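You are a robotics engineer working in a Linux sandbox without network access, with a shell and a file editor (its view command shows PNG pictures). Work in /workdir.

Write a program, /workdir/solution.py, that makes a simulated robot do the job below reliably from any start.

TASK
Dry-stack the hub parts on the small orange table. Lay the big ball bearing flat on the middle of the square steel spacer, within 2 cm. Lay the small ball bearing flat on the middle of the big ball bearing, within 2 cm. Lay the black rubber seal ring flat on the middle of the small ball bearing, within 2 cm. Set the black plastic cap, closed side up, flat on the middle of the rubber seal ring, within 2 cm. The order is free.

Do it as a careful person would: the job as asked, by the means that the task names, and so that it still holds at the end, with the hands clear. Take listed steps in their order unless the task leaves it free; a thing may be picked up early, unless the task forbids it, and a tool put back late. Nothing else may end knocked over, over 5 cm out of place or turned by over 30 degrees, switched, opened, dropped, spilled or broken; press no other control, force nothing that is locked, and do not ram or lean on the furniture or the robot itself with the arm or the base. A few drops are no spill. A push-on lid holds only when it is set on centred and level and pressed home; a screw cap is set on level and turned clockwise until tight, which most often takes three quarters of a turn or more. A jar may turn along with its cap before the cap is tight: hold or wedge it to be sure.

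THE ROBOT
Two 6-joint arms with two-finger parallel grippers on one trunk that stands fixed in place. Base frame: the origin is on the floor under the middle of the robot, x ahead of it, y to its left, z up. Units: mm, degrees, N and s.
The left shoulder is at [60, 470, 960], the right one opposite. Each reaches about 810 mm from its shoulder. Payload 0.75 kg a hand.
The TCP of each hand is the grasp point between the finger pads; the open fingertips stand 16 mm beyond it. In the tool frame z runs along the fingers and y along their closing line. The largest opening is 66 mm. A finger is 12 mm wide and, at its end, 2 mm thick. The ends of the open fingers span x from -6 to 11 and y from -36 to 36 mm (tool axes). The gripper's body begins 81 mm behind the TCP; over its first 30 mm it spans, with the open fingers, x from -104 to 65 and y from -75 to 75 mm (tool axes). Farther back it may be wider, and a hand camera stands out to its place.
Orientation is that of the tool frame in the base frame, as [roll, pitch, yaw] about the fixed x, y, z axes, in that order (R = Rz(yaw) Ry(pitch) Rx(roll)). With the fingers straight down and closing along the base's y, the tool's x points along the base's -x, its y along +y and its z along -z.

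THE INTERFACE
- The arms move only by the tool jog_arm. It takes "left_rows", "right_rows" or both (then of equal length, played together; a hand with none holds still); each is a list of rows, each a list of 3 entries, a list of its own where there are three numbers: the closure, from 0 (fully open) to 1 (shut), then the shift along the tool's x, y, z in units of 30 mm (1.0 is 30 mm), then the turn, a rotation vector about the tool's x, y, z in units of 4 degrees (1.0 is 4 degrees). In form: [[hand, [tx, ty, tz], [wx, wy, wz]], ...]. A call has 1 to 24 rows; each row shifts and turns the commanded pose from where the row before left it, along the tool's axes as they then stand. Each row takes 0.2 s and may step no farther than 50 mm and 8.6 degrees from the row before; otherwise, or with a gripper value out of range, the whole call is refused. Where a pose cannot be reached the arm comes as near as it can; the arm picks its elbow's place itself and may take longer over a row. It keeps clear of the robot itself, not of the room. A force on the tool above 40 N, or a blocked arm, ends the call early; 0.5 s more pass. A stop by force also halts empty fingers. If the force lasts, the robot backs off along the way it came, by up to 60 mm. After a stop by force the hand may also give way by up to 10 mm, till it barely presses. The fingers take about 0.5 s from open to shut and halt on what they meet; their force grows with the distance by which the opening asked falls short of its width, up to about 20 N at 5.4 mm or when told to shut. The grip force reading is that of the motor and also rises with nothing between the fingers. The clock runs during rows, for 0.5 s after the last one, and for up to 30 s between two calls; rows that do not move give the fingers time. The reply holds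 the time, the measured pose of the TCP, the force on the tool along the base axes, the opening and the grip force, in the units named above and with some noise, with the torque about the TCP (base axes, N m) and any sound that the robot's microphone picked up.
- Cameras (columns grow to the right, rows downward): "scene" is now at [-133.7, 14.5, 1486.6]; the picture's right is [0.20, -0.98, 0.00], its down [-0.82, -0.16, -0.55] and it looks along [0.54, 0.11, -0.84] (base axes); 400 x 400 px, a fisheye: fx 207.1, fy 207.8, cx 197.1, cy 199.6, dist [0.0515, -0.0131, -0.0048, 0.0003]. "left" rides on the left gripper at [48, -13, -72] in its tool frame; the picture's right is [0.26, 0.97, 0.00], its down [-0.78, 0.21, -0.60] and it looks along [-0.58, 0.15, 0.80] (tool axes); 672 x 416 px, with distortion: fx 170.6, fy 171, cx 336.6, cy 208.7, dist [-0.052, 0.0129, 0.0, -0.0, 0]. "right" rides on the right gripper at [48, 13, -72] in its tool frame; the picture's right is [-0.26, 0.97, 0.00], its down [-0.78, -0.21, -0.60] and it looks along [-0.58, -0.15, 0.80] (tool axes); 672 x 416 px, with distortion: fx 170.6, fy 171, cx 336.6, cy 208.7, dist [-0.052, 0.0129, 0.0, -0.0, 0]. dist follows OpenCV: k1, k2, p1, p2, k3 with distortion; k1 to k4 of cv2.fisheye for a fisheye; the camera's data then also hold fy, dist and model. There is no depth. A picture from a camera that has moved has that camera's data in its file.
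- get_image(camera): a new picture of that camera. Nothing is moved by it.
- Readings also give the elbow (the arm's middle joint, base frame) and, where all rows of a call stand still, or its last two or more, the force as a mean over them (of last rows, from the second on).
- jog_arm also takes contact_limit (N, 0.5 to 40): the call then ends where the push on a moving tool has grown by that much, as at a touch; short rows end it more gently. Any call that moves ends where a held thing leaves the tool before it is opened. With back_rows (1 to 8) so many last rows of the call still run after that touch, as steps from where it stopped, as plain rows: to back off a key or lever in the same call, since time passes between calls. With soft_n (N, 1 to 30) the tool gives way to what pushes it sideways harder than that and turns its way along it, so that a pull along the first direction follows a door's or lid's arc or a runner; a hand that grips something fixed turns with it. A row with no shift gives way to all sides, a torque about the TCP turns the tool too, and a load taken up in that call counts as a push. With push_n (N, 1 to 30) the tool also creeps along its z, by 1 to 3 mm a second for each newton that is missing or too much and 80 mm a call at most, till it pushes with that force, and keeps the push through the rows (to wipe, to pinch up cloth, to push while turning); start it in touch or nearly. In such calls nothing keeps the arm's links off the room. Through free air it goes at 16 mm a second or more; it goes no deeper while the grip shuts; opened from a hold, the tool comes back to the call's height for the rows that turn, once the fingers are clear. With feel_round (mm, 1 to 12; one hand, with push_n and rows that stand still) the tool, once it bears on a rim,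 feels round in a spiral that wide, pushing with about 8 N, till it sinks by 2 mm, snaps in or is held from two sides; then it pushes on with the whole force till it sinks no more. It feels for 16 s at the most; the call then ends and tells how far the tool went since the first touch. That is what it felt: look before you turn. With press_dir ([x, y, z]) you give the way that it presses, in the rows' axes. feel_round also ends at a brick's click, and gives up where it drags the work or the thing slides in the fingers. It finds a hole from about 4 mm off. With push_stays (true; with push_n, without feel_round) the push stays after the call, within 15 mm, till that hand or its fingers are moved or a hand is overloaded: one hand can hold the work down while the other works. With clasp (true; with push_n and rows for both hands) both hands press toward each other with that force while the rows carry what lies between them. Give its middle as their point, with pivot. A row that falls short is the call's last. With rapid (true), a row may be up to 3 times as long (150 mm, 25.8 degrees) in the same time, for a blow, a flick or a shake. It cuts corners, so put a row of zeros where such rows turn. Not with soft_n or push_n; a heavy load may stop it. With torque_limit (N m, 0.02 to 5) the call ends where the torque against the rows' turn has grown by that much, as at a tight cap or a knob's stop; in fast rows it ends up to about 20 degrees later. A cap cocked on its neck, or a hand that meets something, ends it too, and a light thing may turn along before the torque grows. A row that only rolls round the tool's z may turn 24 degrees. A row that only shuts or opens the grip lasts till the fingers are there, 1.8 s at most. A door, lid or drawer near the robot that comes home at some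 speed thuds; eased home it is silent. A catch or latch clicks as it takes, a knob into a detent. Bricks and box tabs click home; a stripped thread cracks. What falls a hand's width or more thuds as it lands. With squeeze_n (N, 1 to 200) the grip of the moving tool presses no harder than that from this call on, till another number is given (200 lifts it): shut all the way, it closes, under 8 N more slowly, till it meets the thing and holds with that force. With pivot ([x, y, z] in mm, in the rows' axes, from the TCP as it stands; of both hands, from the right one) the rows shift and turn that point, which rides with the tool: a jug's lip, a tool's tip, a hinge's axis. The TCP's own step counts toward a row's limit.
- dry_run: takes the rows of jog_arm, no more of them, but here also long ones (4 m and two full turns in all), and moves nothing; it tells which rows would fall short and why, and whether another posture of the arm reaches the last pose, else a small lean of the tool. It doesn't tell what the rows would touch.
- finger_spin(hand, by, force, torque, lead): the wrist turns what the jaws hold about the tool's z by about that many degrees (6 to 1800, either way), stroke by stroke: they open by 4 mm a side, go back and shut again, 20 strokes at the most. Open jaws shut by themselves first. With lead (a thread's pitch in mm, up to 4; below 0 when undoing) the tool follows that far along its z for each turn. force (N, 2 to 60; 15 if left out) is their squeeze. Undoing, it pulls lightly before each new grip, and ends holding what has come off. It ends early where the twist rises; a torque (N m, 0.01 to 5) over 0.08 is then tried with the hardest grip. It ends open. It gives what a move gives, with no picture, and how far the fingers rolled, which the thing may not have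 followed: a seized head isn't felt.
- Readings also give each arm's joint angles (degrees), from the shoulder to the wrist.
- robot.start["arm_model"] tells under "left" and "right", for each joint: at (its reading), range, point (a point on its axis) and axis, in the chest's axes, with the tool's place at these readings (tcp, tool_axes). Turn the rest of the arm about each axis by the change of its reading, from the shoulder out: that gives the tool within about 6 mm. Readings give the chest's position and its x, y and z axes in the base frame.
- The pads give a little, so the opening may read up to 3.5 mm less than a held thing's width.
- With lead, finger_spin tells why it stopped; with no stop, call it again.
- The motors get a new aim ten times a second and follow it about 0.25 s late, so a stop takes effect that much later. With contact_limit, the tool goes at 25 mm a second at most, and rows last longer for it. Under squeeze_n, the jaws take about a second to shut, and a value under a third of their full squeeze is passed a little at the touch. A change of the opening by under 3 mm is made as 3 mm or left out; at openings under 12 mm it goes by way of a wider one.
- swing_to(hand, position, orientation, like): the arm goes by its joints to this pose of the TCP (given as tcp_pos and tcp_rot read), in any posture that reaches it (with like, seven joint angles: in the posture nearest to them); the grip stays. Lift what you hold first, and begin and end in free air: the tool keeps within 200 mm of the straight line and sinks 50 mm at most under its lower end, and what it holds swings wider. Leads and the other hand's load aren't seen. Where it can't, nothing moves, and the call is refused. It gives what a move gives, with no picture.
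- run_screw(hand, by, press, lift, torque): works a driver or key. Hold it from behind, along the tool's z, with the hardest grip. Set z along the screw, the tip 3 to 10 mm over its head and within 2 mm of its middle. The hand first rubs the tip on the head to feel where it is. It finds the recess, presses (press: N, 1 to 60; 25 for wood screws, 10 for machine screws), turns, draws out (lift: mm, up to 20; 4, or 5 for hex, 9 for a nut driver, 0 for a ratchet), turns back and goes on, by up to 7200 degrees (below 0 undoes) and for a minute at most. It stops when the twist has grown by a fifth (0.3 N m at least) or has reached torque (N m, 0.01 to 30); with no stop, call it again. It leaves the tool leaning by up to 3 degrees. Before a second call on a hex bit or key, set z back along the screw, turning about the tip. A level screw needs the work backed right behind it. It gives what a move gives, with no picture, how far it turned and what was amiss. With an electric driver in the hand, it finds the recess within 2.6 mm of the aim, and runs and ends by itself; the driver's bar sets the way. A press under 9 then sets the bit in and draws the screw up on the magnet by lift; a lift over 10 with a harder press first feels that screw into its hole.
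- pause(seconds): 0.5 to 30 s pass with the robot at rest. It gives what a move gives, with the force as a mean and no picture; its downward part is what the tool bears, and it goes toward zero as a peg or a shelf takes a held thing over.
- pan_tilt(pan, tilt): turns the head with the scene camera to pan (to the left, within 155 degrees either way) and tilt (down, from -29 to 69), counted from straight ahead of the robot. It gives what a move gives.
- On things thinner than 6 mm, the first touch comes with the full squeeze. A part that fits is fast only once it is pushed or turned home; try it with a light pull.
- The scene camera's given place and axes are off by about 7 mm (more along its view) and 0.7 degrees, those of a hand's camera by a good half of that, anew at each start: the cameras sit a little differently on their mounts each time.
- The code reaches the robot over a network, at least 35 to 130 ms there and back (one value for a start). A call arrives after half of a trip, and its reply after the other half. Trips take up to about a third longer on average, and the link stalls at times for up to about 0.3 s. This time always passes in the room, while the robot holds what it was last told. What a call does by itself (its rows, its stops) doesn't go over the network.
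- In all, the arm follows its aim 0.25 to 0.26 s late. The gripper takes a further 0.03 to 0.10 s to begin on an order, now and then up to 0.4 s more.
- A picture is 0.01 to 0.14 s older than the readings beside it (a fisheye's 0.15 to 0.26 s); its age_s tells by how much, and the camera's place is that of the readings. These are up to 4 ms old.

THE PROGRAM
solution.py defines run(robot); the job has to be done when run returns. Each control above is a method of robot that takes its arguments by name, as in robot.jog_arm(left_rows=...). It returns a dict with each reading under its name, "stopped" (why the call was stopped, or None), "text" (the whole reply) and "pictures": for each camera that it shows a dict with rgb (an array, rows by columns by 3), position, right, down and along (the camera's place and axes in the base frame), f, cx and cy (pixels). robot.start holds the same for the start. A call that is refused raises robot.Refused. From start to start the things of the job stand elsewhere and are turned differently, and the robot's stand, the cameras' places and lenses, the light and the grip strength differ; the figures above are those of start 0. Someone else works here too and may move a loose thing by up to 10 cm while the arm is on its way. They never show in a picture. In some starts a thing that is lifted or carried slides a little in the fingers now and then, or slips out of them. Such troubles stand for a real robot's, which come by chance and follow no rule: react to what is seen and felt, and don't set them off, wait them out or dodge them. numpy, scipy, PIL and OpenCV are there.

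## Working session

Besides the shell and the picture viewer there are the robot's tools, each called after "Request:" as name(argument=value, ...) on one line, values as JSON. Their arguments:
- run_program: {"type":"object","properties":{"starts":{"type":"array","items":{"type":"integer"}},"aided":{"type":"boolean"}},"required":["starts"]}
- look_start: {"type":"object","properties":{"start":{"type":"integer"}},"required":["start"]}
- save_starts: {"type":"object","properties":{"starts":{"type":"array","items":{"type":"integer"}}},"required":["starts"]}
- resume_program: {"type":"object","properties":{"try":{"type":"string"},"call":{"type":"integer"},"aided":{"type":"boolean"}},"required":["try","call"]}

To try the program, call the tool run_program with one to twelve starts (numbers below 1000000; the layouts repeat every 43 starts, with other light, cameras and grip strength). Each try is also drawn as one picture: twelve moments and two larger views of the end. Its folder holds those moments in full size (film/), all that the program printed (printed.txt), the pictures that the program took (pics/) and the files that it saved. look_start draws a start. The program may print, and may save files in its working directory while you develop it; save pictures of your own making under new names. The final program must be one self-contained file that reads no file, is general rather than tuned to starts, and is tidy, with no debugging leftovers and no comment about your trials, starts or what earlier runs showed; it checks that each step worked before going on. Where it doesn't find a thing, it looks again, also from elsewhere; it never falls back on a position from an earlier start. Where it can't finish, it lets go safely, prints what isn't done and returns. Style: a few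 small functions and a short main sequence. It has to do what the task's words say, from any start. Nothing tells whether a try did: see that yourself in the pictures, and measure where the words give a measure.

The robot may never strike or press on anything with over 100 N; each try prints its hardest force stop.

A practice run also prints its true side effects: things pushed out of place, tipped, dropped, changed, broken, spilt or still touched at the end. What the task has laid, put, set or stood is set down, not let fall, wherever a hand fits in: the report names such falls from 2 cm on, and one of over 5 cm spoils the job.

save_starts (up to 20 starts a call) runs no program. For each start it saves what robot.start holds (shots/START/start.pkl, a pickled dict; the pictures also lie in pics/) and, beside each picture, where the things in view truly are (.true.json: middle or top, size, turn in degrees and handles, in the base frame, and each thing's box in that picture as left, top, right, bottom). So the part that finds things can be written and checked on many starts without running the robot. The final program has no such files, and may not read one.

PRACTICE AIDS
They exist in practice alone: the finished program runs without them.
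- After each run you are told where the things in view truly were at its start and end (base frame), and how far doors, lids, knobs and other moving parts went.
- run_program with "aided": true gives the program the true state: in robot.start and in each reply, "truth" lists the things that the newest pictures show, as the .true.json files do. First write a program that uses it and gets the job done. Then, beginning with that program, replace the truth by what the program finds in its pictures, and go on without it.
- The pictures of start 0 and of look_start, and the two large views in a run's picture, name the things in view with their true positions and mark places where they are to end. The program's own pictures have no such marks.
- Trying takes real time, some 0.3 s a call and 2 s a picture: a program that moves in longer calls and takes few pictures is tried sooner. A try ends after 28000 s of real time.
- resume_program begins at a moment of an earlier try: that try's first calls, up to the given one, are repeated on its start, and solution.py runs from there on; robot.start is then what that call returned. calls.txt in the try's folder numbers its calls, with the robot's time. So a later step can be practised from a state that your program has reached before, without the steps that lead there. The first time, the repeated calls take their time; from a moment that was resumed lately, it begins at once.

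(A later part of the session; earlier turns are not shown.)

```bash
cd /workdir; cat > kin.py <<'E'
import pickle,numpy as np
from scipy.spatial.transform import Rotation as Rot
s=pickle.load(open('shots/1/start.pkl','rb'))
for h in ('left','right'):
    m=s['arm_model'][h]; P=np.array(m['point']); A=np.array(m['axis'])
    print(h,m['at'],np.linalg.norm(P[3]-P[1]),np.linalg.norm(P[5]-P[3]),np.linalg.norm(np.array(m['tcp'])-P[5]))
    u=P[3]-P[1]; v=P[5]-P[3]
    print(np.degrees(np.arccos(u@v/np.linalg.norm(u)/np.linalg.norm(v))),m['range'])
E
python3 kin.py
cat > base.py <<'E'
import numpy as np, pickle, cv2
from scipy.spatial.transform import Rotation as Rot
SH={'left':np.array([60,470,960.]),'right':np.array([60,-470,960.])}
LOG=[]
def log(tag,r):
    d={k:v for k,v in r.items() if k not in('text',)}
    LOG.append((tag,d))
def save():
    pickle.dump(LOG,open('log.pkl','wb'))
def lean(az,tilt):
    return (Rot.from_euler('z',az,degrees=True)*Rot.from_euler('y',180-tilt,degrees=True)).as_matrix()
class Arm:
    def __init__(s,robot,h):
        s.robot=robot;s.h=h;s.read(robot.start);s.cp=s.p.copy();s.cR=s.R.copy();s.c=0.
    def read(s,r):
        s.r=r;s.p=np.array(r[s.h+'_tcp_pos']);s.R=Rot.from_euler('xyz',r[s.h+'_tcp_rot'],degrees=True).as_matrix()
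    def rows(s,p,R,step=30,turn=7):
        w=Rot.from_matrix(s.cR.T@R).as_rotvec(degrees=True); d=p-s.cp
        n=int(max(1,np.ceil(np.linalg.norm(d)/step),np.ceil(np.linalg.norm(w)/turn)))
        out=[]
        for i in range(n):
            out.append([s.c,list(s.cR.T@d/n/30),list(w/n/4)])
            s.cR=s.cR@Rot.from_rotvec(w/n,degrees=True).as_matrix()
        s.cp=np.array(p,float)
        return out
    def go(s,p,R=None,step=30,tag='go',still=0,**kw):
        rows=s.rows(np.array(p,float),s.cR if R is None else R,step)+[[s.c,[0,0,0],[0,0,0]]]*still
        for i in range(0,len(rows),24):
            r=s.robot.jog_arm(**{s.h+'_rows':rows[i:i+24]},**kw); s.read(r); log(tag,r)
        e=Rot.from_matrix(s.R@s.cR.T).as_rotvec(degrees=True)
        print(tag,s.h,'t',r['clock'],'cmd',s.cp.round(1),'err',(s.p-s.cp).round(1),'rot',e.round(1),'F',r[s.h+'_wrist_force'],'w',r[s.h+'_width'],r[s.h+'_grip_force'],r['stopped'],list(r.get('pictures',{})))
        return r
    def pic(s,tag='pic',cam=None):
        r=s.robot.get_image(camera=cam or s.h); log(tag,r); return r
def truth(r,th={}):
    for t in r.get('truth',[]):
        n=t['name']
        if n=='ball bearing': n='big' if t['size'][0]>47 else 'small'
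        n={'drilled spacer':'spacer','oil seal':'seal','gear oil can cap':'cap','m-twelve nut':'nut'}.get(n,n)
        th[n]=np.array(t['centre'])
    return th
E
cat > e1.py <<'E'
def run(robot):
    L=Arm(robot,'left');Rr=Arm(robot,'right')
    print(type(robot.start['truth']))
    r=Rr.go([300,-400,1200]); print(r['text']); print(r.keys())
    L.go([300,400,1200])
    r=robot.pan_tilt(pan=0,tilt=40); log('pt',r); print(r['text'])
    r=L.pic('scene','scene'); print(r['text']); th=truth(r); print(th)
    c=th['spacer']; az=np.degrees(np.arctan2(c[1]-470,c[0]-60))
    L.go(c+[0,0,90],lean(az,30))
    for i in range(3): L.go(L.cp,tag='zero')
    L.pic()
    for ax in range(3):
        for sg in (1,-1):
            for i in range(6): L.go(L.cp+np.eye(3)[ax]*sg*1.5,tag=f'step{ax}{sg}')
    L.pic()
    L.go(c+[0,0,50]); L.pic()
    L.go(c+[0,0,50],lean(az,45)); L.pic()
    r=robot.dry_run(left_rows=[[0,[0,0,8],[0,0,0]]]); print(r)
    save()
E
cat base.py e1.py > solution.py
```

```text
left [59.56, 11.11, 0.0, 57.53, 0.02, 112.11, 59.52] 305.84581082630507 300.0497625394828 199.8163406731291
46.30187600072065 [[-175.0, 175.0], [-104.0, 70.0], [0.0, 0.0], [2.0, 178.0], [-175.0, 175.0], [-105.0, 126.0], [-175.0, 175.0]]
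right [60.74, 29.58, 0.0, 28.15, 0.22, 122.96, 60.65] 305.8641855464611 299.94912902023907 199.71364500203785
16.906947631204197 [[-175.0, 175.0], [-104.0, 70.0], [0.0, 0.0], [2.0, 178.0], [-175.0, 175.0], [-105.0, 126.0], [-175.0, 175.0]]
```

Request:
run_program(starts=[1], aided=true)

```text
start 1: the program ran to its end; ended at 45 s after 51 calls; force stops 0; side effects: spacer is still touched; picture: runs/004_start1/film.png
truly, at the start (base frame, mm): ball bearing middle [335.0, 85.0, 993.0], turned 17.0 degrees; drilled spacer middle [454.0, 48.0, 993.0], turned 85.0 degrees; ball bearing middle [350.0, -112.0, 993.0], turned 105.0 degrees; oil seal middle [417.0, 141.0, 988.0], turned -162.0 degrees; gear oil can cap middle [459.0, -94.0, 993.0], turned 63.0 degrees; gearbox jack lever middle [244.0, 138.0, 855.0], turned to -0.0 degrees (shut 0.0, open 34.0); m-twelve nut middle [563.0, -90.0, 990.0], turned -90.0 degrees; gearbox table middle [500.0, 0.0, 848.0], slid to -0.0 (shut 0.0, open 90.0)
truly, at the end (base frame, mm): ball bearing middle [335.0, 85.0, 993.0], turned 17.0 degrees; drilled spacer middle [454.0, 47.0, 993.0], turned 86.0 degrees; ball bearing middle [350.0, -112.0, 993.0], turned 104.0 degrees; oil seal middle [417.0, 141.0, 989.0], turned -162.0 degrees; gear oil can cap middle [459.0, -94.0, 993.0], turned 63.0 degrees; m-twelve nut middle [563.0, -90.0, 990.0], turned -90.0 degrees; gearbox table middle [500.0, 0.0, 848.0], slid to -0.0 (shut 0.0, open 90.0); gearbox jack lever middle [244.0, 138.0, 855.0], turned to -0.0 degrees (shut 0.0, open 34.0)
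truly, parts that move: gearbox jack lever turns from 0 (shut) to 34 (open) degrees: -0 at the start, -0 to -0 on the way, -0 at the end; gearbox table slides from 0 (shut) to 90 (open) mm: -0 at the start, -0 to -0 on the way, -0 at the end; gearbox jack release valve turns from 0 (shut) to 90 (open) degrees: 0 at the start, 0 to 0 on the way, 0 at the end
 454.    48.  1090.5] err [-0.3  0.9 -1.5] rot [0.1 0.5 0.2] F [-4.3, 4.9, -2.2] w 66.0 0.1 None []
step2-1 left t 38.6 cmd [ 454.   48. 1089.] err [0.1 0.5 0.2] rot [-0.1  0.4  0.2] F [1.8, -2.0, 4.3] w 66.0 0.2 None []
step2-1 left t 39.4 cmd [ 454.    48.  1087.5] err [ 0.5  0.  -0.1] rot [-0.1  0.4  0.2] F [9.3, -9.1, 9.6] w 66.0 0.0 None []
step2-1 left t 40.2 cmd [ 454.   48. 1086.] err [ 0.4  0.2 -1.4] rot [-0.   0.5  0.2] F [10.3, -9.2, 8.0] w 66.0 0.1 None []
step2-1 left t 41.0 cmd [ 454.    48.  1084.5] err [ 0.6 -0.4 -1.9] rot [0.1 0.5 0.2] F [10.6, -9.3, 9.6] w 66.0 0.1 None []
step2-1 left t 41.8 cmd [ 454.   48. 1083.] err [ 0.3 -0.7 -2.1] rot [0.1 0.5 0.2] F [9.9, -10.1, 9.7] w 66.0 0.1 None []
go left t 43.1 cmd [ 454.   48. 1043.] err [  2.   -2.9 -10.9] rot [0.6 1.1 0.2] F [14.8, -15.3, 6.2] w 66.0 0.0 None []
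go left t 44.4 cmd [ 454.   48. 1043.] err [  2.   -2.  -16.1] rot [1.5 1.7 0.2] F [15.9, -17.3, 2.9] w 66.0 0.0 None []
{'stopped': None, 'text': 'every row is in reach', 'every row is in reach': '', 'truth': [{'name': 'ball bearing', 'centre': [335.0, 85.0, 993.0], 'size': [52.0, 52.0, 16.0], 'yaw': 17.0, 'tilt': 0, 'foot_top_z': [985.0, 1001.0]}, {'name': 'drilled spacer', 'centre': [454.0, 47.0, 993.0], 'size': [66.0, 66.0, 16.0], 'yaw': 86.0, 'tilt': 0, 'foot_top_z': [985.0, 1001.0]}, {'name': 'ball bearing', 'centre': [350.0, -112.0, 993.0], 'size': [42.0, 42.0, 16.0], 'yaw': 104.0, 'tilt': 0, 'foot_top_z': [985.0, 1001.0]}, {'name': 'oil seal', 'centre': [417.0, 141.0, 989.0], 'size': [42.0, 40.0, 7.0], 'yaw': -162.0, 'tilt': 0, 'foot_top_z': [985.0, 992.0]}, {'name': 'gear oil can cap', 'centre': [459.0, -94.0, 993.0], 'size': [39.0, 39.0, 16.0], 'yaw': 63.0, 'tilt': 0, 'foot_top_z': [985.0, 1001.0]}, {'name': 'm-twelve nut', 'centre': [563.0, -90.0, 990.0], 'size': [22.0, 19.0, 10.0], 'yaw': -90.0, 'tilt': 0, 'foot_top_z': [985.0, 995.0]}, {'name': 'gearbox table', 'centre': [500.0, 0.0, 848.0], 'moves': 'slides', 'axis': [0.0, 0.0, 1.0], 'now': -0.0, 'shut_open': [0.0, 90.0]}, {'name': 'gearbox jack lever', 'centre': [244.0, 138.0, 855.0], 'handles': [[244.0, 257.0, 925.0]], 'moves': 'turns', 'axis': [-1.0, 0.0, 0.0], 'pivot': [244.0, -60.0, 740.0], 'now': -0.0, 'shut_open': [0.0, 34.0]}, {'name': 'gearbox jack release valve', 'centre': [310.0, 10.0, 620.0], 'handles': [[310.0, 10.0, 612.0]], 'moves': 'turns', 'axis': [0.0, 1.0, 0.0], 'pivot': [310.0, -20.0, 660.0], 'now': 0.0, 'shut_open': [0.0, 90.0]}], 'pictures': {}}
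```

```bash
cd /workdir; ls runs/004_start1 runs/004_start1/*/; cat runs/004_start1/printed.txt | cut -c1-260
```

```text
runs/004_start1:
calls.txt
film
film.png
log.pkl
pics
printed.txt
solution.py

runs/004_start1/film/:
00_0s.png
01_5s.png
02_7s.png
03_7s.png
04_12s.png
05_18s.png
06_23s.png
07_29s.png
08_35s.png
09_35s.png
10_40s.png
11_45s.png

runs/004_start1/pics/:
000_left.json
000_left.png
000_right.json
000_right.png
000_scene.json
000_scene.png
005_scene.json
005_scene.png
011_left.json
011_left.png
053_left.json
053_left.png
055_left.json
055_left.png
057_left.json
057_left.png
<class 'list'>
go right t 2.8 cmd [ 300. -400. 1200.] err [ 5.7 -0.9 -2.8] rot [ 0.6  0.5 -0.1] F [11.6, 4.3, 9.9] w 66.0 0.1 None []
clock: 2.8
left_tcp_pos: [259.2, 131.2, 1152.5]
left_tcp_rot: [179.3, -0.3, -180.0]
left_wrist_force: [1.0, -0.7, 0.1]
left_wrist_torque: [-0.1, 0.05, -0.06]
left_width: 66.0
left_grip_force: 0.0
left_joint angles: [59.6, 11.1, 0.0, 57.5, -0.1, 112.1, 59.5]
left_elbow: [119.1, 370.0, 1243.0]
right_tcp_pos: [305.7, -400.9, 1197.2]
right_tcp_rot: [179.9, -0.9, -179.9]
right_wrist_force: [11.6, 4.3, 9.9]
right_wrist_torque: [0.08, -0.43, -0.07]
right_width: 66.0
right_grip_force: 0.1
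right_joint angles: [15.4, -13.4, 0.0, 77.4, 0.4, 116.8, 15.4]
right_elbow: [48.9, -472.9, 1266.0]
right joints allow a turn about the tool's z of: [160.0, -190.0]
chest position: [-0.0, 0.0, 960.1]
chest axes: [[1.0, 0.0, 0.0], [0.0, 1.0, 0.0], [0.0, 0.0, 1.0]]
head pan, tilt: [-22.5, 53.8]
dict_keys(['stopped', 'text', 'clock', 'left_tcp_pos', 'left_tcp_rot', 'left_wrist_force', 'left_wrist_torque', 'left_width', 'left_grip_force', 'left_joint angles', 'left_elbow', 'right_tcp_pos', 'right_tcp_rot', 'right_wrist_force', 'right_wrist_torque', 'ri
go left t 5.4 cmd [ 300.  400. 1200.] err [ 3.5 -0.7 -4.9] rot [-0.3  0.4  0. ] F [12.8, -3.8, 10.9] w 66.0 0.0 None []
clock: 6.7
left_tcp_pos: [303.1, 400.5, 1195.2]
left_tcp_rot: [179.7, -0.9, -179.9]
left_wrist_force: [9.5, -4.0, 6.8]
left_wrist_torque: [-0.02, -0.36, 0.09]
left_width: 66.0
left_grip_force: 0.0
left_joint angles: [15.9, -13.9, 0.0, 78.4, 0.0, 116.5, 16.0]
left_elbow: [46.2, 474.0, 1265.9]
right_tcp_pos: [305.8, -402.2, 1197.0]
right_tcp_rot: [179.9, -0.9, -180.0]
right_wrist_force: [12.9, 4.0, 10.3]
right_wrist_torque: [0.03, -0.5, -0.12]
right_width: 66.0
right_grip_force: 0.0
right_joint angles: [15.2, -13.4, 0.0, 77.5, 0.4, 116.8, 15.3]
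right_elbow: [48.9, -472.9, 1266.0]
chest position: [-0.0, 0.0, 960.1]
chest axes: [[1.0, 0.0, 0.0], [0.0, 1.0, 0.0], [0.0, 0.0, 1.0]]
head pan, tilt: [0.0, 39.9]
taken
{'big': array([335.,  85., 993.]), 'spacer': array([454.,  48., 993.]), 'small': array([ 350., -112.,  993.]), 'seal': array([417., 141., 988.]), 'cap': array([459., -94., 993.]), 'gearbox jack lever': array([244., 138., 855.])}
go left t 10.4 cmd [ 454.   48. 1083.] err [-1.3  4.2  2.4] rot [0.1 0.3 0.4] F [-16.8, 19.0, -9.2] w 66.0 0.1 None []
zero left t 11.2 cmd [ 454.   48. 1083.] err [-1.3  3.6  2.4] rot [0.1 0.3 0.3] F [-16.1, 18.0, -10.5] w 66.0 0.0 None []
zero left t 12.0 cmd [ 454.   48. 1083.] err [-1.3  3.6  2.4] rot [0.1 0.3 0.3] F [-16.5, 18.9, -9.8] w 66.0 0.1 None []
zero left t 12.8 cmd [ 454.   48. 1083.] err [-1.3  3.6  2.4] rot [0.1 0.3 0.3] F [-16.7, 19.0, -9.6] w 66.0 0.0 None []
step01 left t 13.7 cmd [ 455.5   48.  1083. ] err [-2.1  2.4  2.9] rot [-0.   0.2  0.3] F [-14.6, 15.3, -8.4] w 66.0 0.1 None []
step01 left t 14.5 cmd [ 457.   48. 1083.] err [-2.6  1.3  2.4] rot [-0.   0.2  0.3] F [-18.5, 18.1, -11.3] w 66.0 0.1 None []
step01 left t 15.3 cmd [ 458.5   48.  1083. ] err [-3.4  1.1  2.7] rot [-0.3  0.1  0.2] F [-15.1, 14.5, -9.2] w 66.0 0.1 None []
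step01 left t 16.1 cmd [ 460.   48. 1083.] err [-2.5  0.7  1.8] rot [-0.2  0.2  0.1] F [-17.9, 17.6, -12.7] w 66.0 0.1 None []
step01 left t 16.9 cmd [ 461.5   48.  1083. ] err [-2.6  0.6  2.2] rot [-0.3  0.1  0.1] F [-18.6, 18.6, -12.5] w 66.0 0.0 None []
step01 left t 17.8 cmd [ 463.   48. 1083.] err [-1.5  0.9  1.8] rot [-0.3  0.1  0.1] F [-18.9, 18.9, -13.2] w 66.0 0.0 None []
step0-1 left t 18.6 cmd [ 461.5   48.  1083. ] err [0.  0.8 1.9] rot [-0.3  0.1  0.1] F [-0.4, 0.9, 3.4] w 66.0 0.2 None []
step0-1 left t 19.4 cmd [ 460.   48. 1083.] err [1.2 0.6 1.6] rot [-0.2  0.2  0.1] F [7.6, -6.5, 8.4] w 66.0 0.1 None []
step0-1 left t 20.2 cmd [ 458.5   48.  1083. ] err [ 1.1  0.2 -1.3] rot [-0.   0.5  0.1] F [10.1, -8.8, 9.4] w 66.0 0.1 None []
step0-1 left t 21.0 cmd [ 457.   48. 1083.] err [ 1.4 -0.1 -5.7] rot [0.3 0.7 0.2] F [12.3, -12.4, 9.0] w 66.0 0.1 None []
step0-1 left t 21.8 cmd [ 455.5   48.  1083. ] err [ 2.1 -0.8 -8.6] rot [0.5 0.9 0.2] F [15.6, -14.2, 9.3] w 66.0 0.1 None []
step0-1 left t 22.6 cmd [ 454.   48. 1083.] err [  2.5  -0.8 -11. ] rot [0.7 1.1 0.2] F [16.8, -17.2, 9.4] w 66.0 0.1 None []
step11 left t 23.4 cmd [ 454.    49.5 1083. ] err [  2.2  -2.  -13.8] rot [0.9 1.3 0.2] F [18.4, -19.1, 9.8] w 66.0 0.0 None []
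step11 left t 24.2 cmd [ 454.   51. 1083.] err [  2.2  -3.2 -15.8] rot [1.  1.4 0.2] F [19.3, -20.5, 9.1] w 66.0 0.3 None []
step11 left t 25.0 cmd [ 454.    52.5 1083. ] err [  2.3  -4.1 -18. ] rot [1.1 1.6 0.2] F [18.7, -22.4, 8.5] w 66.0 0.1 None []
step11 left t 25.8 cmd [ 454.   54. 1083.] err [  2.3  -3.9 -18.1] rot [1.2 1.5 0.1] F [19.5, -22.8, 8.9] w 66.0 0.0 None []
step11 left t 26.6 cmd [ 454.    55.5 1083. ] err [  2.6  -4.4 -18.4] rot [1.2 1.5 0.1] F [20.4, -21.7, 9.1] w 66.0 0.0 None []
step11 left t 27.4 cmd [ 454.   57. 1083.] err [  2.2  -4.4 -18.4] rot [1.2 1.5 0.1] F [17.6, -20.1, 6.9] w 66.0 0.0 None []
step1-1 left t 28.2 cmd [ 454.    55.5 1083. ] err [  2.6  -2.5 -18.4] rot [1.2 1.5 0.1] F [11.5, -10.8, 1.4] w 66.0 0.1 None []
step1-1 left t 29.0 cmd [ 454.   54. 1083.] err [  2.3  -1.2 -18.4] rot [1.2 1.5 0.1] F [4.1, -3.0, -4.2] w 66.0 0.2 None []
step1-1 left t 29.8 cmd [ 454.    52.5 1083. ] err [  2.2   0.2 -18.4] rot [1.2 1.5 0.1] F [-3.8, 4.6, -10.1] w 66.0 0.0 None []
step1-1 left t 30.6 cmd [ 454.   51. 1083.] err [  2.    0.8 -14.7] rot [0.9 1.4 0.2] F [-5.0, 6.3, -10.4] w 66.0 0.0 None []
step1-1 left t 31.4 cmd [ 454.    49.5 1083. ] err [  0.7   0.4 -12.5] rot [0.7 1.1 0.2] F [-5.7, 7.0, -8.3] w 66.0 0.0 None []
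step1-1 left t 32.2 cmd [ 454.   48. 1083.] err [ 0.8  0.7 -9.1] rot [0.5 0.9 0.2] F [-9.6, 12.3, -10.6] w 66.0 0.0 None []
step21 left t 33.0 cmd [ 454.    48.  1084.5] err [-0.1  0.5 -9.7] rot [0.6 1.  0.2] F [-10.1, 11.1, -10.7] w 66.0 0.0 None []
step21 left t 33.8 cmd [ 454.   48. 1086.] err [-0.1  0.7 -8.4] rot [0.4 0.9 0.2] F [-9.4, 12.0, -10.2] w 66.0 0.0 None []
step21 left t 34.6 cmd [ 454.    48.  1087.5] err [-0.2  0.5 -7.6] rot [0.4 0.9 0.2] F [-11.3, 12.0, -10.8] w 66.0 0.1 None []
step21 left t 35.4 cmd [ 454.   48. 1089.] err [-0.2  1.1 -7.2] rot [0.3 0.8 0.2] F [-10.3, 13.2, -11.0] w 66.0 0.1 None []
step21 left t 36.2 cmd [ 454.    48.  1090.5] err [-0.6  1.1 -7.1] rot [0.3 0.8 0.2] F [-11.6, 13.5, -10.5] w 66.0 0.0 None []
step21 left t 37.0 cmd [ 454.   48. 1092.] err [-0.3  1.  -3.9] rot [0.1 0.5 0.2] F [-14.0, 14.4, -11.3] w 66.0 0.0 None []
step2-1 left t 37.8 cmd [ 454.    48.  1090.5] err [-0.3  0.9 -1.5] rot [0.1 0.5 0.2] F [-4.3, 4.9, -2.2] w 66.0 0.1 None []
step2-1 left t 38.6 cmd [ 454.   48. 1089.] err [0.1 0.5 0.2] rot [-0.1  0.4  0.2] F [1.8, -2.0, 4.3] w 66.0 0.2 None []
step2-1 left t 39.4 cmd [ 454.    48.  1087.5] err [ 0.5  0.  -0.1] rot [-0.1  0.4  0.2] F [9.3, -9.1, 9.6] w 66.0 0.0 None []
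step2-1 left t 40.2 cmd [ 454.   48. 1086.] err [ 0.4  0.2 -1.4] rot [-0.   0.5  0.2] F [10.3, -9.2, 8.0] w 66.0 0.1 None []
step2-1 left t 41.0 cmd [ 454.    48.  1084.5] err [ 0.6 -0.4 -1.9] rot [0.1 0.5 0.2] F [10.6, -9.3, 9.6] w 66.0 0.1 None []
step2-1 left t 41.8 cmd [ 454.   48. 1083.] err [ 0.3 -0.7 -2.1] rot [0.1 0.5 0.2] F [9.9, -10.1, 9.7] w 66.0 0.1 None []
go left t 43.1 cmd [ 454.   48. 1043.] err [  2.   -2.9 -10.9] rot [0.6 1.1 0.2] F [14.8, -15.3, 6.2] w 66.0 0.0 None []
go left t 44.4 cmd [ 454.   48. 1043.] err [  2.   -2.  -16.1] rot [1.5 1.7 0.2] F [15.9, -17.3, 2.9] w 66.0 0.0 None []
{'stopped': None, 'text': 'every row is in reach', 'every row is in reach': '', 'truth': [{'name': 'ball bearing', 'centre': [335.0, 85.0, 993.0], 'size': [52.0, 52.0, 16.0], 'yaw': 17.0, 'tilt': 0, 'foot_top_z': [985.0, 1001.0]}, {'name': 'drilled spacer', 'c
```

View /workdir/runs/004_start1/film.png

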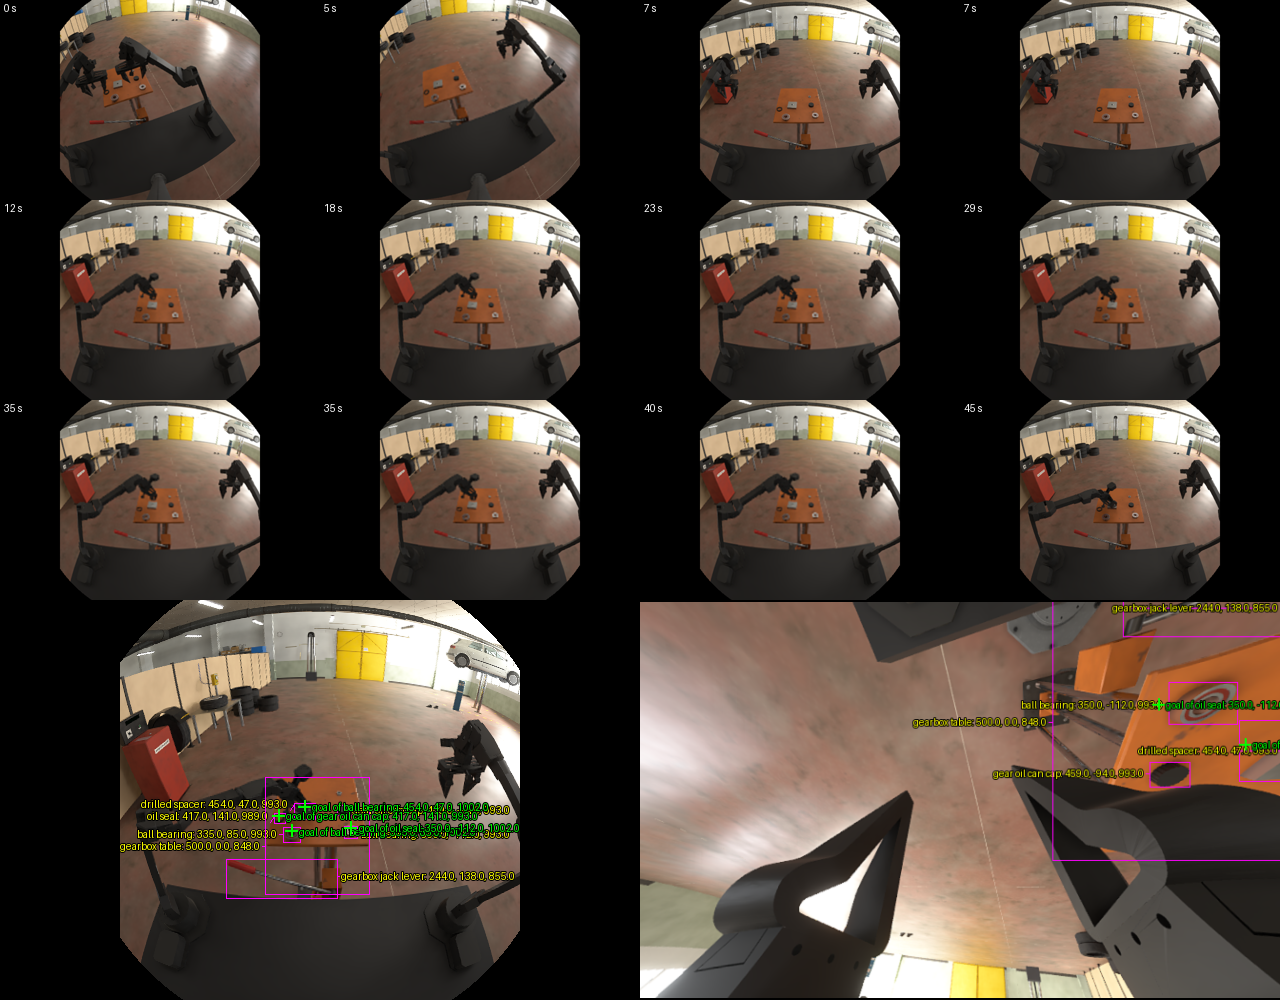

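```bash
cd /workdir; cat > mont.py <<'E'
import sys,cv2,numpy as np
def mont(ims,cols,out='v.png',scale=1.0):
    ims=[cv2.imread(i) if isinstance(i,str) else i for i in ims]
    h=max(i.shape[0] for i in ims);w=max(i.shape[1] for i in ims)
    ims=[cv2.copyMakeBorder(i,0,h-i.shape[0],0,w-i.shape[1],0) for i in ims]
    while len(ims)%cols: ims.append(np.zeros_like(ims[0]))
    g=np.vstack([np.hstack(ims[r:r+cols]) for r in range(0,len(ims),cols)])
    if scale!=1: g=cv2.resize(g,None,fx=scale,fy=scale,interpolation=cv2.INTER_CUBIC if scale>1 else cv2.INTER_AREA)
    cv2.imwrite(out,g)
if __name__=='__main__': mont(sys.argv[3:],int(sys.argv[1]),scale=float(sys.argv[2]))
E
python3 mont.py 2 1.3 runs/004_start1/pics/0{11,53,55,57}_left.png
cat > kin.py <<'E'
import pickle,numpy as np
from scipy.spatial.transform import Rotation as Rot
IDX=[0,1,3,4,5,6]
class Kin:
    def __init__(s,m,chest=(0,0,960)):
        s.q0=np.array(m['at'])[IDX]; s.P=np.array(m['point'])[IDX]+chest; s.A=np.array(m['axis'])[IDX]; s.A/=np.linalg.norm(s.A,axis=1)[:,None]
        s.p0=np.array(m['tcp'])+chest; s.R0=Rot.from_matrix(np.array(m['tool_axes']).T).as_matrix()
    def fk(s,q):
        R=np.eye(3);t=np.zeros(3);ax=[];pt=[]
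        for a,p,d in zip(s.A,s.P,q-s.q0):
            ax.append(R@a);pt.append(R@p+t)
            Q=Rot.from_rotvec(a*d,degrees=True).as_matrix()
            t=t+R@(p-Q@p);R=R@Q
        p=R@s.p0+t; ax=np.array(ax)
        return p,R@s.R0,np.vstack([np.cross(ax,p-np.array(pt)).T*np.pi/180,ax.T])
    def ik(s,p,R,q):
        q=np.array(q,float)
        for i in range(30):
            p1,R1,J=s.fk(q); e=np.r_[p-p1,Rot.from_matrix(R@R1.T).as_rotvec(degrees=True)]
            d=np.linalg.solve(J.T@J+1e-4*np.eye(6),J.T@e); q+=d*min(1,15/max(abs(d).max(),1e-9))
            if abs(d).max()<1e-4:break
        return q
E
cat > a1.py <<'E'
from kin import *
import re
np.set_printoptions(precision=2,suppress=True,linewidth=200)
s=pickle.load(open('shots/1/start.pkl','rb')); K=Kin(s['arm_model']['left'])
L=[(t,r) for t,r in pickle.load(open('runs/004_start1/log.pkl','rb')) if t not in('pic','scene','pt')][2:]
lines=[l for l in open('runs/004_start1/printed.txt') if ' left t ' in l][1:]
az=np.degrees(np.arctan2(48-470,454-60))
from base import lean
for (t,r),l in zip(L,lines):
    c=np.array(re.search(r'cmd \[(.*?)\]',l).group(1).split(),float)
    q=np.array(r['left_joint angles'])[IDX]
    qc=K.ik(c,lean(az,30),q)
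    p=np.array(r['left_tcp_pos']);R=Rot.from_euler('xyz',r['left_tcp_rot'],degrees=True).as_matrix()
    qm=K.ik(p,R,q); J=K.fk(q)[2]
    tau=J[:3].T@r['left_wrist_force']/1000*180/np.pi+J[3:].T@r['left_wrist_torque']
    print(t,qc,'d',qm-qc,'tau',tau,(K.fk(q)[0]-p).round(1))
E
python3 a1.py
```

```text
go [46.96 25.21 55.19  0.   69.65 -0.05] d [-0.22 -0.68  0.52  0.08  0.45  0.19] tau [-0.48  2.42  7.06 -0.25  5.63 -0.02] [ 0.3  0.2 -0. ]
zero [46.96 25.21 55.19  0.   69.65 -0.05] d [-0.19 -0.56  0.34  0.12  0.52  0.11] tau [-0.32  3.28  7.38 -0.15  5.51 -0.03] [-0.1 -0.2 -0.3]
zero [46.96 25.21 55.19  0.   69.65 -0.05] d [-0.19 -0.56  0.34  0.12  0.52  0.11] tau [-0.51  2.77  7.22 -0.2   5.6  -0.01] [-0.1 -0.2 -0.3]
zero [46.96 25.21 55.19  0.   69.65 -0.05] d [-0.19 -0.56  0.34  0.12  0.52  0.11] tau [-0.47  2.65  7.18 -0.19  5.64 -0.02] [-0.1 -0.2 -0.3]
step01 [46.83 25.49 54.75  0.07 69.82 -0.19] d [-0.02 -0.63  0.42  0.03  0.31  0.29] tau [ 0.08  2.36  6.07 -0.03  4.69 -0.01] [ 0.1  0.1 -0.1]
step01 [46.7  25.76 54.3   0.14 69.99 -0.33] d [ 0.11 -0.53  0.36 -0.04  0.27  0.43] tau [ 0.59  3.15  7.47  0.07  5.47 -0.02] [ 0.2 -0.  -0.4]
step01 [46.57 26.04 53.85  0.21 70.16 -0.46] d [ 0.16 -0.81  0.82  0.04 -0.11  0.44] tau [ 0.59  2.59  6.06  0.07  4.44 -0.03] [ 0.4  0.2 -0.3]
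step01 [46.44 26.32 53.39  0.28 70.34 -0.6 ] d [ 0.09 -0.52  0.5   0.13  0.02  0.26] tau [0.48 3.93 7.7  0.09 5.3  0.03] [ 0.1 -0.7 -0.3]
step01 [46.31 26.61 52.92  0.35 70.52 -0.73] d [ 0.1  -0.59  0.57  0.12 -0.08  0.28] tau [ 0.36  3.6   7.68  0.02  5.43 -0.  ] [ 0.4  0.1 -0.3]
step01 [46.18 26.9  52.45  0.41 70.71 -0.86] d [-0.02 -0.47  0.45  0.19 -0.08  0.15] tau [ 0.3   3.93  7.94 -0.01  5.54  0.01] [ 0.  -0.   0.3]
step0-1 [46.31 26.61 52.92  0.35 70.52 -0.73] d [-0.14 -0.15 -0.08  0.25  0.14  0.03] tau [-0.22 -1.85 -0.99 -0.09  0.07  0.01] [ 0.1  0.  -0.3]
step0-1 [46.44 26.32 53.39  0.28 70.34 -0.6 ] d [-0.22  0.19 -0.62  0.29  0.43 -0.06] tau [-0.57 -3.44 -4.28 -0.15 -2.35 -0.01] [ 0.2  0.4 -0.6]
step0-1 [46.57 26.04 53.85  0.21 70.16 -0.46] d [-0.22  0.38 -0.47  0.4   0.39 -0.1 ] tau [-0.73 -3.48 -4.95 -0.17 -2.88  0.01] [ 0.  -0.3 -0.3]
step0-1 [46.7  25.76 54.3   0.14 69.99 -0.33] d [-0.2   0.65 -0.18  0.34  0.23  0.03] tau [-0.21 -2.77 -5.31  0.02 -3.52  0.01] [ 0.  -0.2  0.3]
step0-1 [46.83 25.49 54.75  0.07 69.82 -0.19] d [-0.21  1.05 -0.38  0.34  0.33  0.02] tau [-0.93 -2.61 -5.96 -0.2  -4.19  0.04] [ 0.2  0.1 -0.2]
step0-1 [46.96 25.21 55.19  0.   69.65 -0.05] d [-0.24  1.29 -0.4   0.36  0.4  -0.02] tau [-0.22 -2.37 -6.43  0.07 -4.73  0.01] [ 0.1 -0.1  0.1]
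step11 [46.84 24.92 55.66  0.07 69.47 -0.18] d [-0.12  1.53 -0.31  0.3   0.28  0.11] tau [-0.17 -2.37 -6.95  0.02 -5.19  0.01] [ 0.2 -0.1  0.5]
step11 [46.71 24.63 56.12  0.13 69.3  -0.31] d [-0.02  1.86 -0.52  0.25  0.36  0.21] tau [-0.03 -1.85 -6.96 -0.01 -5.42 -0.  ] [-0.2  0.  -0.1]
step11 [46.59 24.35 56.58  0.2  69.12 -0.44] d [ 0.05  2.15 -0.61  0.21  0.37  0.28] tau [ 0.94 -1.55 -7.02  0.32 -5.63  0.03] [-0.6 -0.3  0.2]
step11 [46.47 24.07 57.03  0.27 68.96 -0.58] d [ 0.05  2.1  -0.51  0.14  0.31  0.22] tau [ 0.8  -1.63 -7.25  0.17 -5.74 -0.01] [ 0.2  0.2 -0.2]
step11 [46.34 23.79 57.47  0.34 68.79 -0.71] d [ 0.07  2.24 -0.66  0.13  0.33  0.24] tau [ 0.03 -1.76 -7.33 -0.06 -5.74 -0.01] [0.3 0.2 0.3]
step11 [46.21 23.51 57.91  0.4  68.63 -0.85] d [ 0.11  2.16 -0.53  0.11  0.27  0.28] tau [ 0.54 -0.9  -6.16  0.11 -5.08  0.01] [-0.6 -0.5  0.1]
step1-1 [46.34 23.79 57.47  0.34 68.79 -0.71] d [-0.08  1.88 -0.09  0.21  0.11  0.07] tau [-0.49  0.87 -2.73 -0.16 -2.89 -0.03] [-0.2 -0.2  0.1]
step1-1 [46.47 24.07 57.03  0.27 68.96 -0.58] d [-0.17  1.58  0.38  0.26 -0.07 -0.01] tau [-0.48  2.77  0.78 -0.17 -0.66 -0.04] [0.1 0.  0.1]
step1-1 [46.59 24.35 56.58  0.2  69.12 -0.44] d [-0.27  1.3   0.83  0.31 -0.23 -0.13] tau [-0.24  4.84  4.44 -0.07  1.65  0.01] [0.2 0.1 0.1]
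step1-1 [46.71 24.63 56.12  0.13 69.3  -0.31] d [-0.33  1.02  0.67  0.4  -0.09 -0.12] tau [-0.42  4.76  4.81 -0.08  2.02  0.05] [ 0.  -0.1 -0.5]
step1-1 [46.84 24.92 55.66  0.07 69.47 -0.18] d [-0.19  0.68  0.9   0.33 -0.27  0.04] tau [-0.36  3.43  4.11 -0.05  2.01  0.04] [-0.2 -0.5 -0.1]
step1-1 [46.96 25.21 55.19  0.   69.65 -0.05] d [-0.22  0.5   0.62  0.35 -0.12  0.  ] tau [-0.74  4.01  5.86 -0.2   3.4  -0.02] [-0.6 -0.4 -0.4]
step21 [46.96 25.28 54.79  0.   69.98 -0.05] d [-0.12  0.43  0.81  0.3  -0.15  0.11] tau [-0.05  4.14  5.84  0.06  3.34 -0.01] [ 0.4  0.1 -0.3]
step21 [46.96 25.35 54.38  0.   70.32 -0.05] d [-0.14  0.26  0.9   0.31 -0.27  0.09] tau [-0.72  3.79  5.63 -0.2   3.33 -0.02] [ 0.3  0.  -0.3]
step21 [46.96 25.43 53.97  0.   70.65 -0.05] d [-0.12  0.31  0.67  0.3  -0.08  0.12] tau [ 0.1   3.91  5.96  0.1   3.58 -0.02] [ 0.2  0.5 -0.6]
step21 [46.96 25.5  53.55  0.   70.99 -0.05] d [-0.16  0.11  0.95  0.32 -0.26  0.07] tau [-0.83  3.96  6.02 -0.2   3.62  0.02] [ 0.2 -0.2 -0.8]
step21 [46.96 25.59 53.13  0.   71.34 -0.05] d [-0.13  0.03  1.06  0.3  -0.29  0.11] tau [-0.37  3.54  5.95 -0.09  3.8  -0.03] [ 0.6 -0.1 -0.1]
step21 [46.96 25.67 52.7   0.   71.68 -0.05] d [-0.15 -0.1   0.79  0.31 -0.29  0.09] tau [0.23 3.6  6.44 0.09 4.26 0.  ] [0.1 0.2 0.1]
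step2-1 [46.96 25.59 53.13  0.   71.34 -0.05] d [-0.14  0.05  0.08  0.3   0.27  0.1 ] tau [-0.1   0.67  1.86  0.03  1.59  0.02] [0.1 0.2 0.4]
step2-1 [46.96 25.5  53.55  0.   70.99 -0.05] d [-0.14  0.11 -0.29  0.3   0.37  0.1 ] tau [ 0.1  -1.76 -1.63  0.07 -0.52 -0.04] [0.2 0.2 0.6]
step2-1 [46.96 25.43 53.97  0.   70.65 -0.05] d [-0.14  0.27 -0.48  0.3   0.41  0.1 ] tau [-0.33 -3.52 -4.93 -0.08 -2.83  0.01] [ 0.2  0.2 -0.7]
step2-1 [46.96 25.35 54.38  0.   70.32 -0.05] d [-0.14  0.24 -0.21  0.31  0.27  0.09] tau [-0.71 -2.51 -4.4  -0.15 -2.77  0.04] [ 0.4 -0.1 -0.6]
step2-1 [46.96 25.28 54.79  0.   69.98 -0.05] d [-0.11  0.46 -0.5   0.29  0.45  0.12] tau [-0.8  -3.4  -5.07 -0.19 -2.96  0.03] [ 0.2  0.5 -0.4]
step2-1 [46.96 25.21 55.19  0.   69.65 -0.05] d [-0.06  0.45 -0.45  0.27  0.4   0.17] tau [-0.14 -3.52 -5.19  0.07 -3.03  0.01] [ 0.1 -0.3 -0. ]
go [46.96 24.26 64.4   0.   61.39 -0.05] d [-0.03  1.64 -0.94  0.27  0.5   0.16] tau [-0.21 -1.67 -5.73  0.02 -3.94  0.03] [-0.   0.4  0.2]
go [46.96 24.26 64.4   0.   61.39 -0.05] d [ -0.04  -6.29  17.89   0.13 -24.4    0.13] tau [ 0.12  0.16 -5.68  0.03 -3.58  0.  ] [0.5 0.  0.3]
```

View /workdir/v.png

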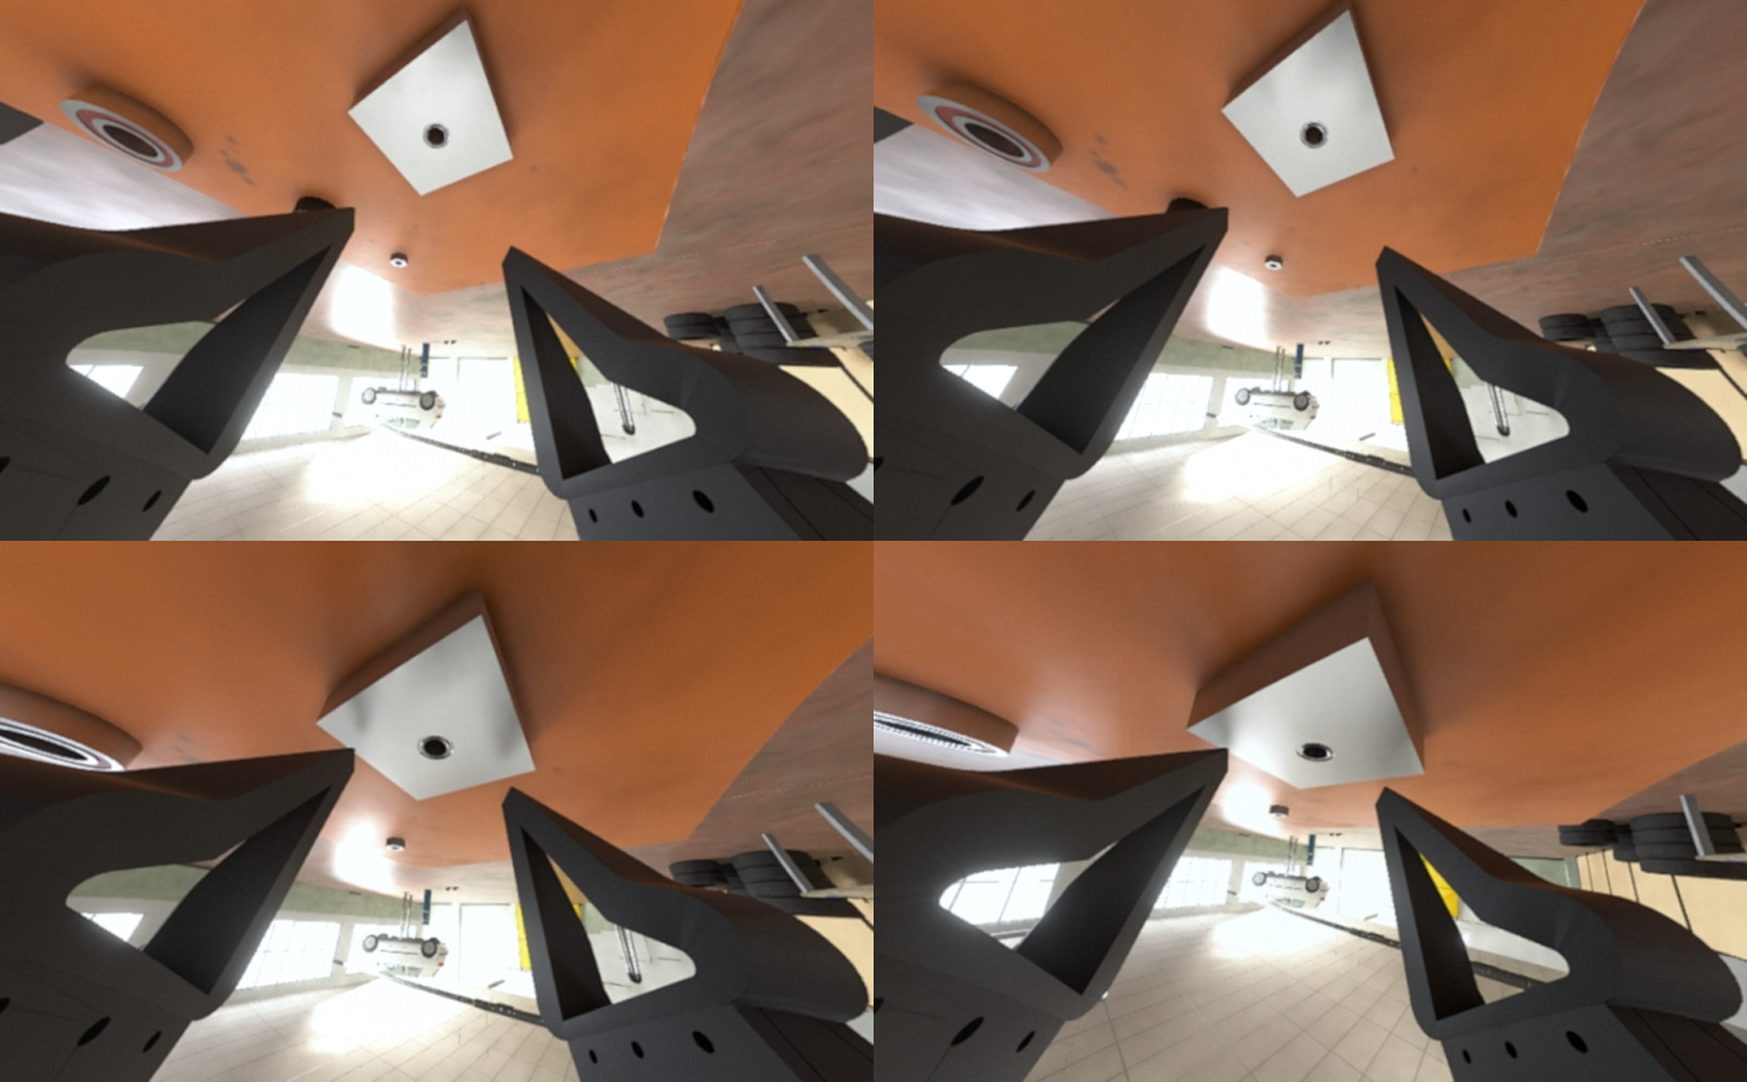

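```bash
cd /workdir; cat > base.py <<'E'
import numpy as np, pickle, cv2
from scipy.spatial.transform import Rotation as Rot
np.set_printoptions(precision=2,suppress=True,linewidth=200)
SH={'left':np.array([60,470,960.]),'right':np.array([60,-470,960.])}
LOG=[]
IDX=[0,1,3,4,5,6]
def log(tag,r,**kw):
    d={k:v for k,v in r.items() if k not in('text',)}; d.update(kw)
    LOG.append((tag,d))
def save():
    pickle.dump(LOG,open('log.pkl','wb'))
def lean(az,tilt):
    return (Rot.from_euler('z',az,degrees=True)*Rot.from_euler('y',180-tilt,degrees=True)).as_matrix()
class Kin:
    def __init__(s,m,chest=(0,0,960)):
        s.q0=np.array(m['at'])[IDX]; s.P=np.array(m['point'])[IDX]+chest; s.A=np.array(m['axis'])[IDX]; s.A/=np.linalg.norm(s.A,axis=1)[:,None]
        s.p0=np.array(m['tcp'])+chest; s.R0=Rot.from_matrix(np.array(m['tool_axes']).T).as_matrix()
    def fk(s,q):
        R=np.eye(3);t=np.zeros(3);ax=[];pt=[]
        for a,p,d in zip(s.A,s.P,q-s.q0):
            ax.append(R@a);pt.append(R@p+t)
            Q=Rot.from_rotvec(a*d,degrees=True).as_matrix()
            t=t+R@(p-Q@p);R=R@Q
        p=R@s.p0+t; ax=np.array(ax)
        return p,R@s.R0,np.vstack([np.cross(ax,p-np.array(pt)).T*np.pi/180,ax.T])
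    def ik(s,p,R,q):
        q=np.array(q,float)
        for i in range(30):
            p1,R1,J=s.fk(q); e=np.r_[p-p1,Rot.from_matrix(R@R1.T).as_rotvec(degrees=True)]
            d=np.linalg.solve(J.T@J+1e-4*np.eye(6),J.T@e); q+=d*min(1,15/max(abs(d).max(),1e-9))
            if abs(d).max()<1e-4:break
        return q
class Arm:
    def __init__(s,robot,h):
        s.robot=robot;s.h=h;s.K=Kin(robot.start['arm_model'][h]);s.read(robot.start);s.cp=s.p.copy();s.cR=s.R.copy();s.c=0.
        s.qc=s.q.copy()
        s.lo=np.array([-.2,-.5,-.6,-.2,-.27,-.15]); s.hi=np.array([.15,1.8,.7,.2,.4,.2])
    def read(s,r):
        s.r=r;s.p=np.array(r[s.h+'_tcp_pos']);s.R=Rot.from_euler('xyz',r[s.h+'_tcp_rot'],degrees=True).as_matrix()
        s.q=s.K.ik(s.p,s.R,np.array(r[s.h+'_joint angles'])[IDX])
    def rows(s,p,R,step=30,turn=7):
        w=Rot.from_matrix(s.cR.T@R).as_rotvec(degrees=True); d=p-s.cp
        n=int(max(1,np.ceil(np.linalg.norm(d)/step),np.ceil(np.linalg.norm(w)/turn)))
        out=[]
        for i in range(n):
            out.append([s.c,list(s.cR.T@d/n/30),list(w/n/4)])
            s.cR=s.cR@Rot.from_rotvec(w/n,degrees=True).as_matrix()
        s.cp=np.array(p,float)
        return out
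    def play(s,rows,**kw):
        for i in range(0,len(rows),24):
            r=s.robot.jog_arm(**{s.h+'_rows':rows[i:i+24]},**kw); s.read(r)
        return r
    def raw(s,p,R=None,step=30,tag='raw',**kw):
        r=s.play(s.rows(np.array(p,float),s.cR if R is None else R,step),**kw); log(tag,r,hand=s.h); s.qc=s.K.ik(s.cp,s.cR,s.q); s.tR=s.cR; return r
    def go(s,p,R=None,step=30,tag='go',**kw):
        R=s.tR if R is None else R; s.tR=R; p=np.array(p,float)
        q0=s.q.copy(); qt=s.K.ik(p,R,s.q); dq=qt-q0
        mid=(s.lo+s.hi)/2; half=(s.hi-s.lo)/2
        edge=mid-half*np.clip(dq/.08,-1,1)
        rows=s.rows(*s.K.fk(q0-mid-(edge-mid)*.7)[:2])
        s.qc=qt-edge
        rows+=s.rows(*s.K.fk(s.qc)[:2],step)
        r=s.play(rows+[[s.c,[0,0,0],[0,0,0]]],**kw)
        d=s.q-s.qc; m=s.q-q0
        log(tag,r,hand=s.h,q0=q0,q=s.q.copy(),qc=s.qc.copy(),target=p)
        g=np.where(abs(m)>.3,.7,np.where(abs(dq)>.08,.5,0))
        s.lo=np.where(dq>0,s.lo+g*(d-s.lo),s.lo); s.hi=np.where(dq<0,s.hi+g*(d-s.hi),s.hi)
        e=Rot.from_matrix(s.R@R.T).as_rotvec(degrees=True)
        print(tag,s.h,r['clock'],p.round(1),'err',(s.p-p).round(1),'rot',e.round(1),'dq',dq,'d',d,r['stopped'] or '')
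        return r
    def pic(s,tag='pic',cam=None):
        r=s.robot.get_image(camera=cam or s.h); log(tag,r,hand=s.h); return r
def truth(r,th={}):
    for t in r.get('truth',[]):
        n=t['name']
        if n=='ball bearing': n='big' if t['size'][0]>47 else 'small'
        n={'drilled spacer':'spacer','oil seal':'seal','gear oil can cap':'cap','m-twelve nut':'nut'}.get(n,n)
        th[n]=np.array(t['centre'])
    return th
def azim(h,c): return np.degrees(np.arctan2(c[1]-SH[h][1],c[0]-SH[h][0]))
E
cat > e2.py <<'E'
def run(robot):
    L=Arm(robot,'left');Rr=Arm(robot,'right')
    Rr.raw([300,-400,1200]); L.raw([300,400,1200])
    r=robot.pan_tilt(pan=0,tilt=40)
    th=truth(L.pic('scene','scene'))
    L.go([330,100,1130],lean(0,0)); Rr.go([330,-90,1170],lean(90,54)); Rr.pic('side')
    L.go([330,100,1130],lean(-90,0)); Rr.pic('side')
    L.c=1; L.go([330,100,1130],lean(-40,30)); Rr.pic('side'); L.pic('shut'); L.c=0
    Rr.go([300,-400,1200],lean(0,0))
    c=th['spacer']; az=azim('left',c)
    L.go(c+[0,0,90],lean(az,35)); L.go(c+[0,0,90]); L.pic()
    rs=np.random.RandomState(0)
    for i in range(14):
        L.go(c+[0,0,75]+rs.uniform(-1,1,3)*[6,6,12],step=10); L.pic()
    L.go(c+[0,0,110])
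    save()
E
cat base.py e2.py > solution.py
```

```text
(no output)
```

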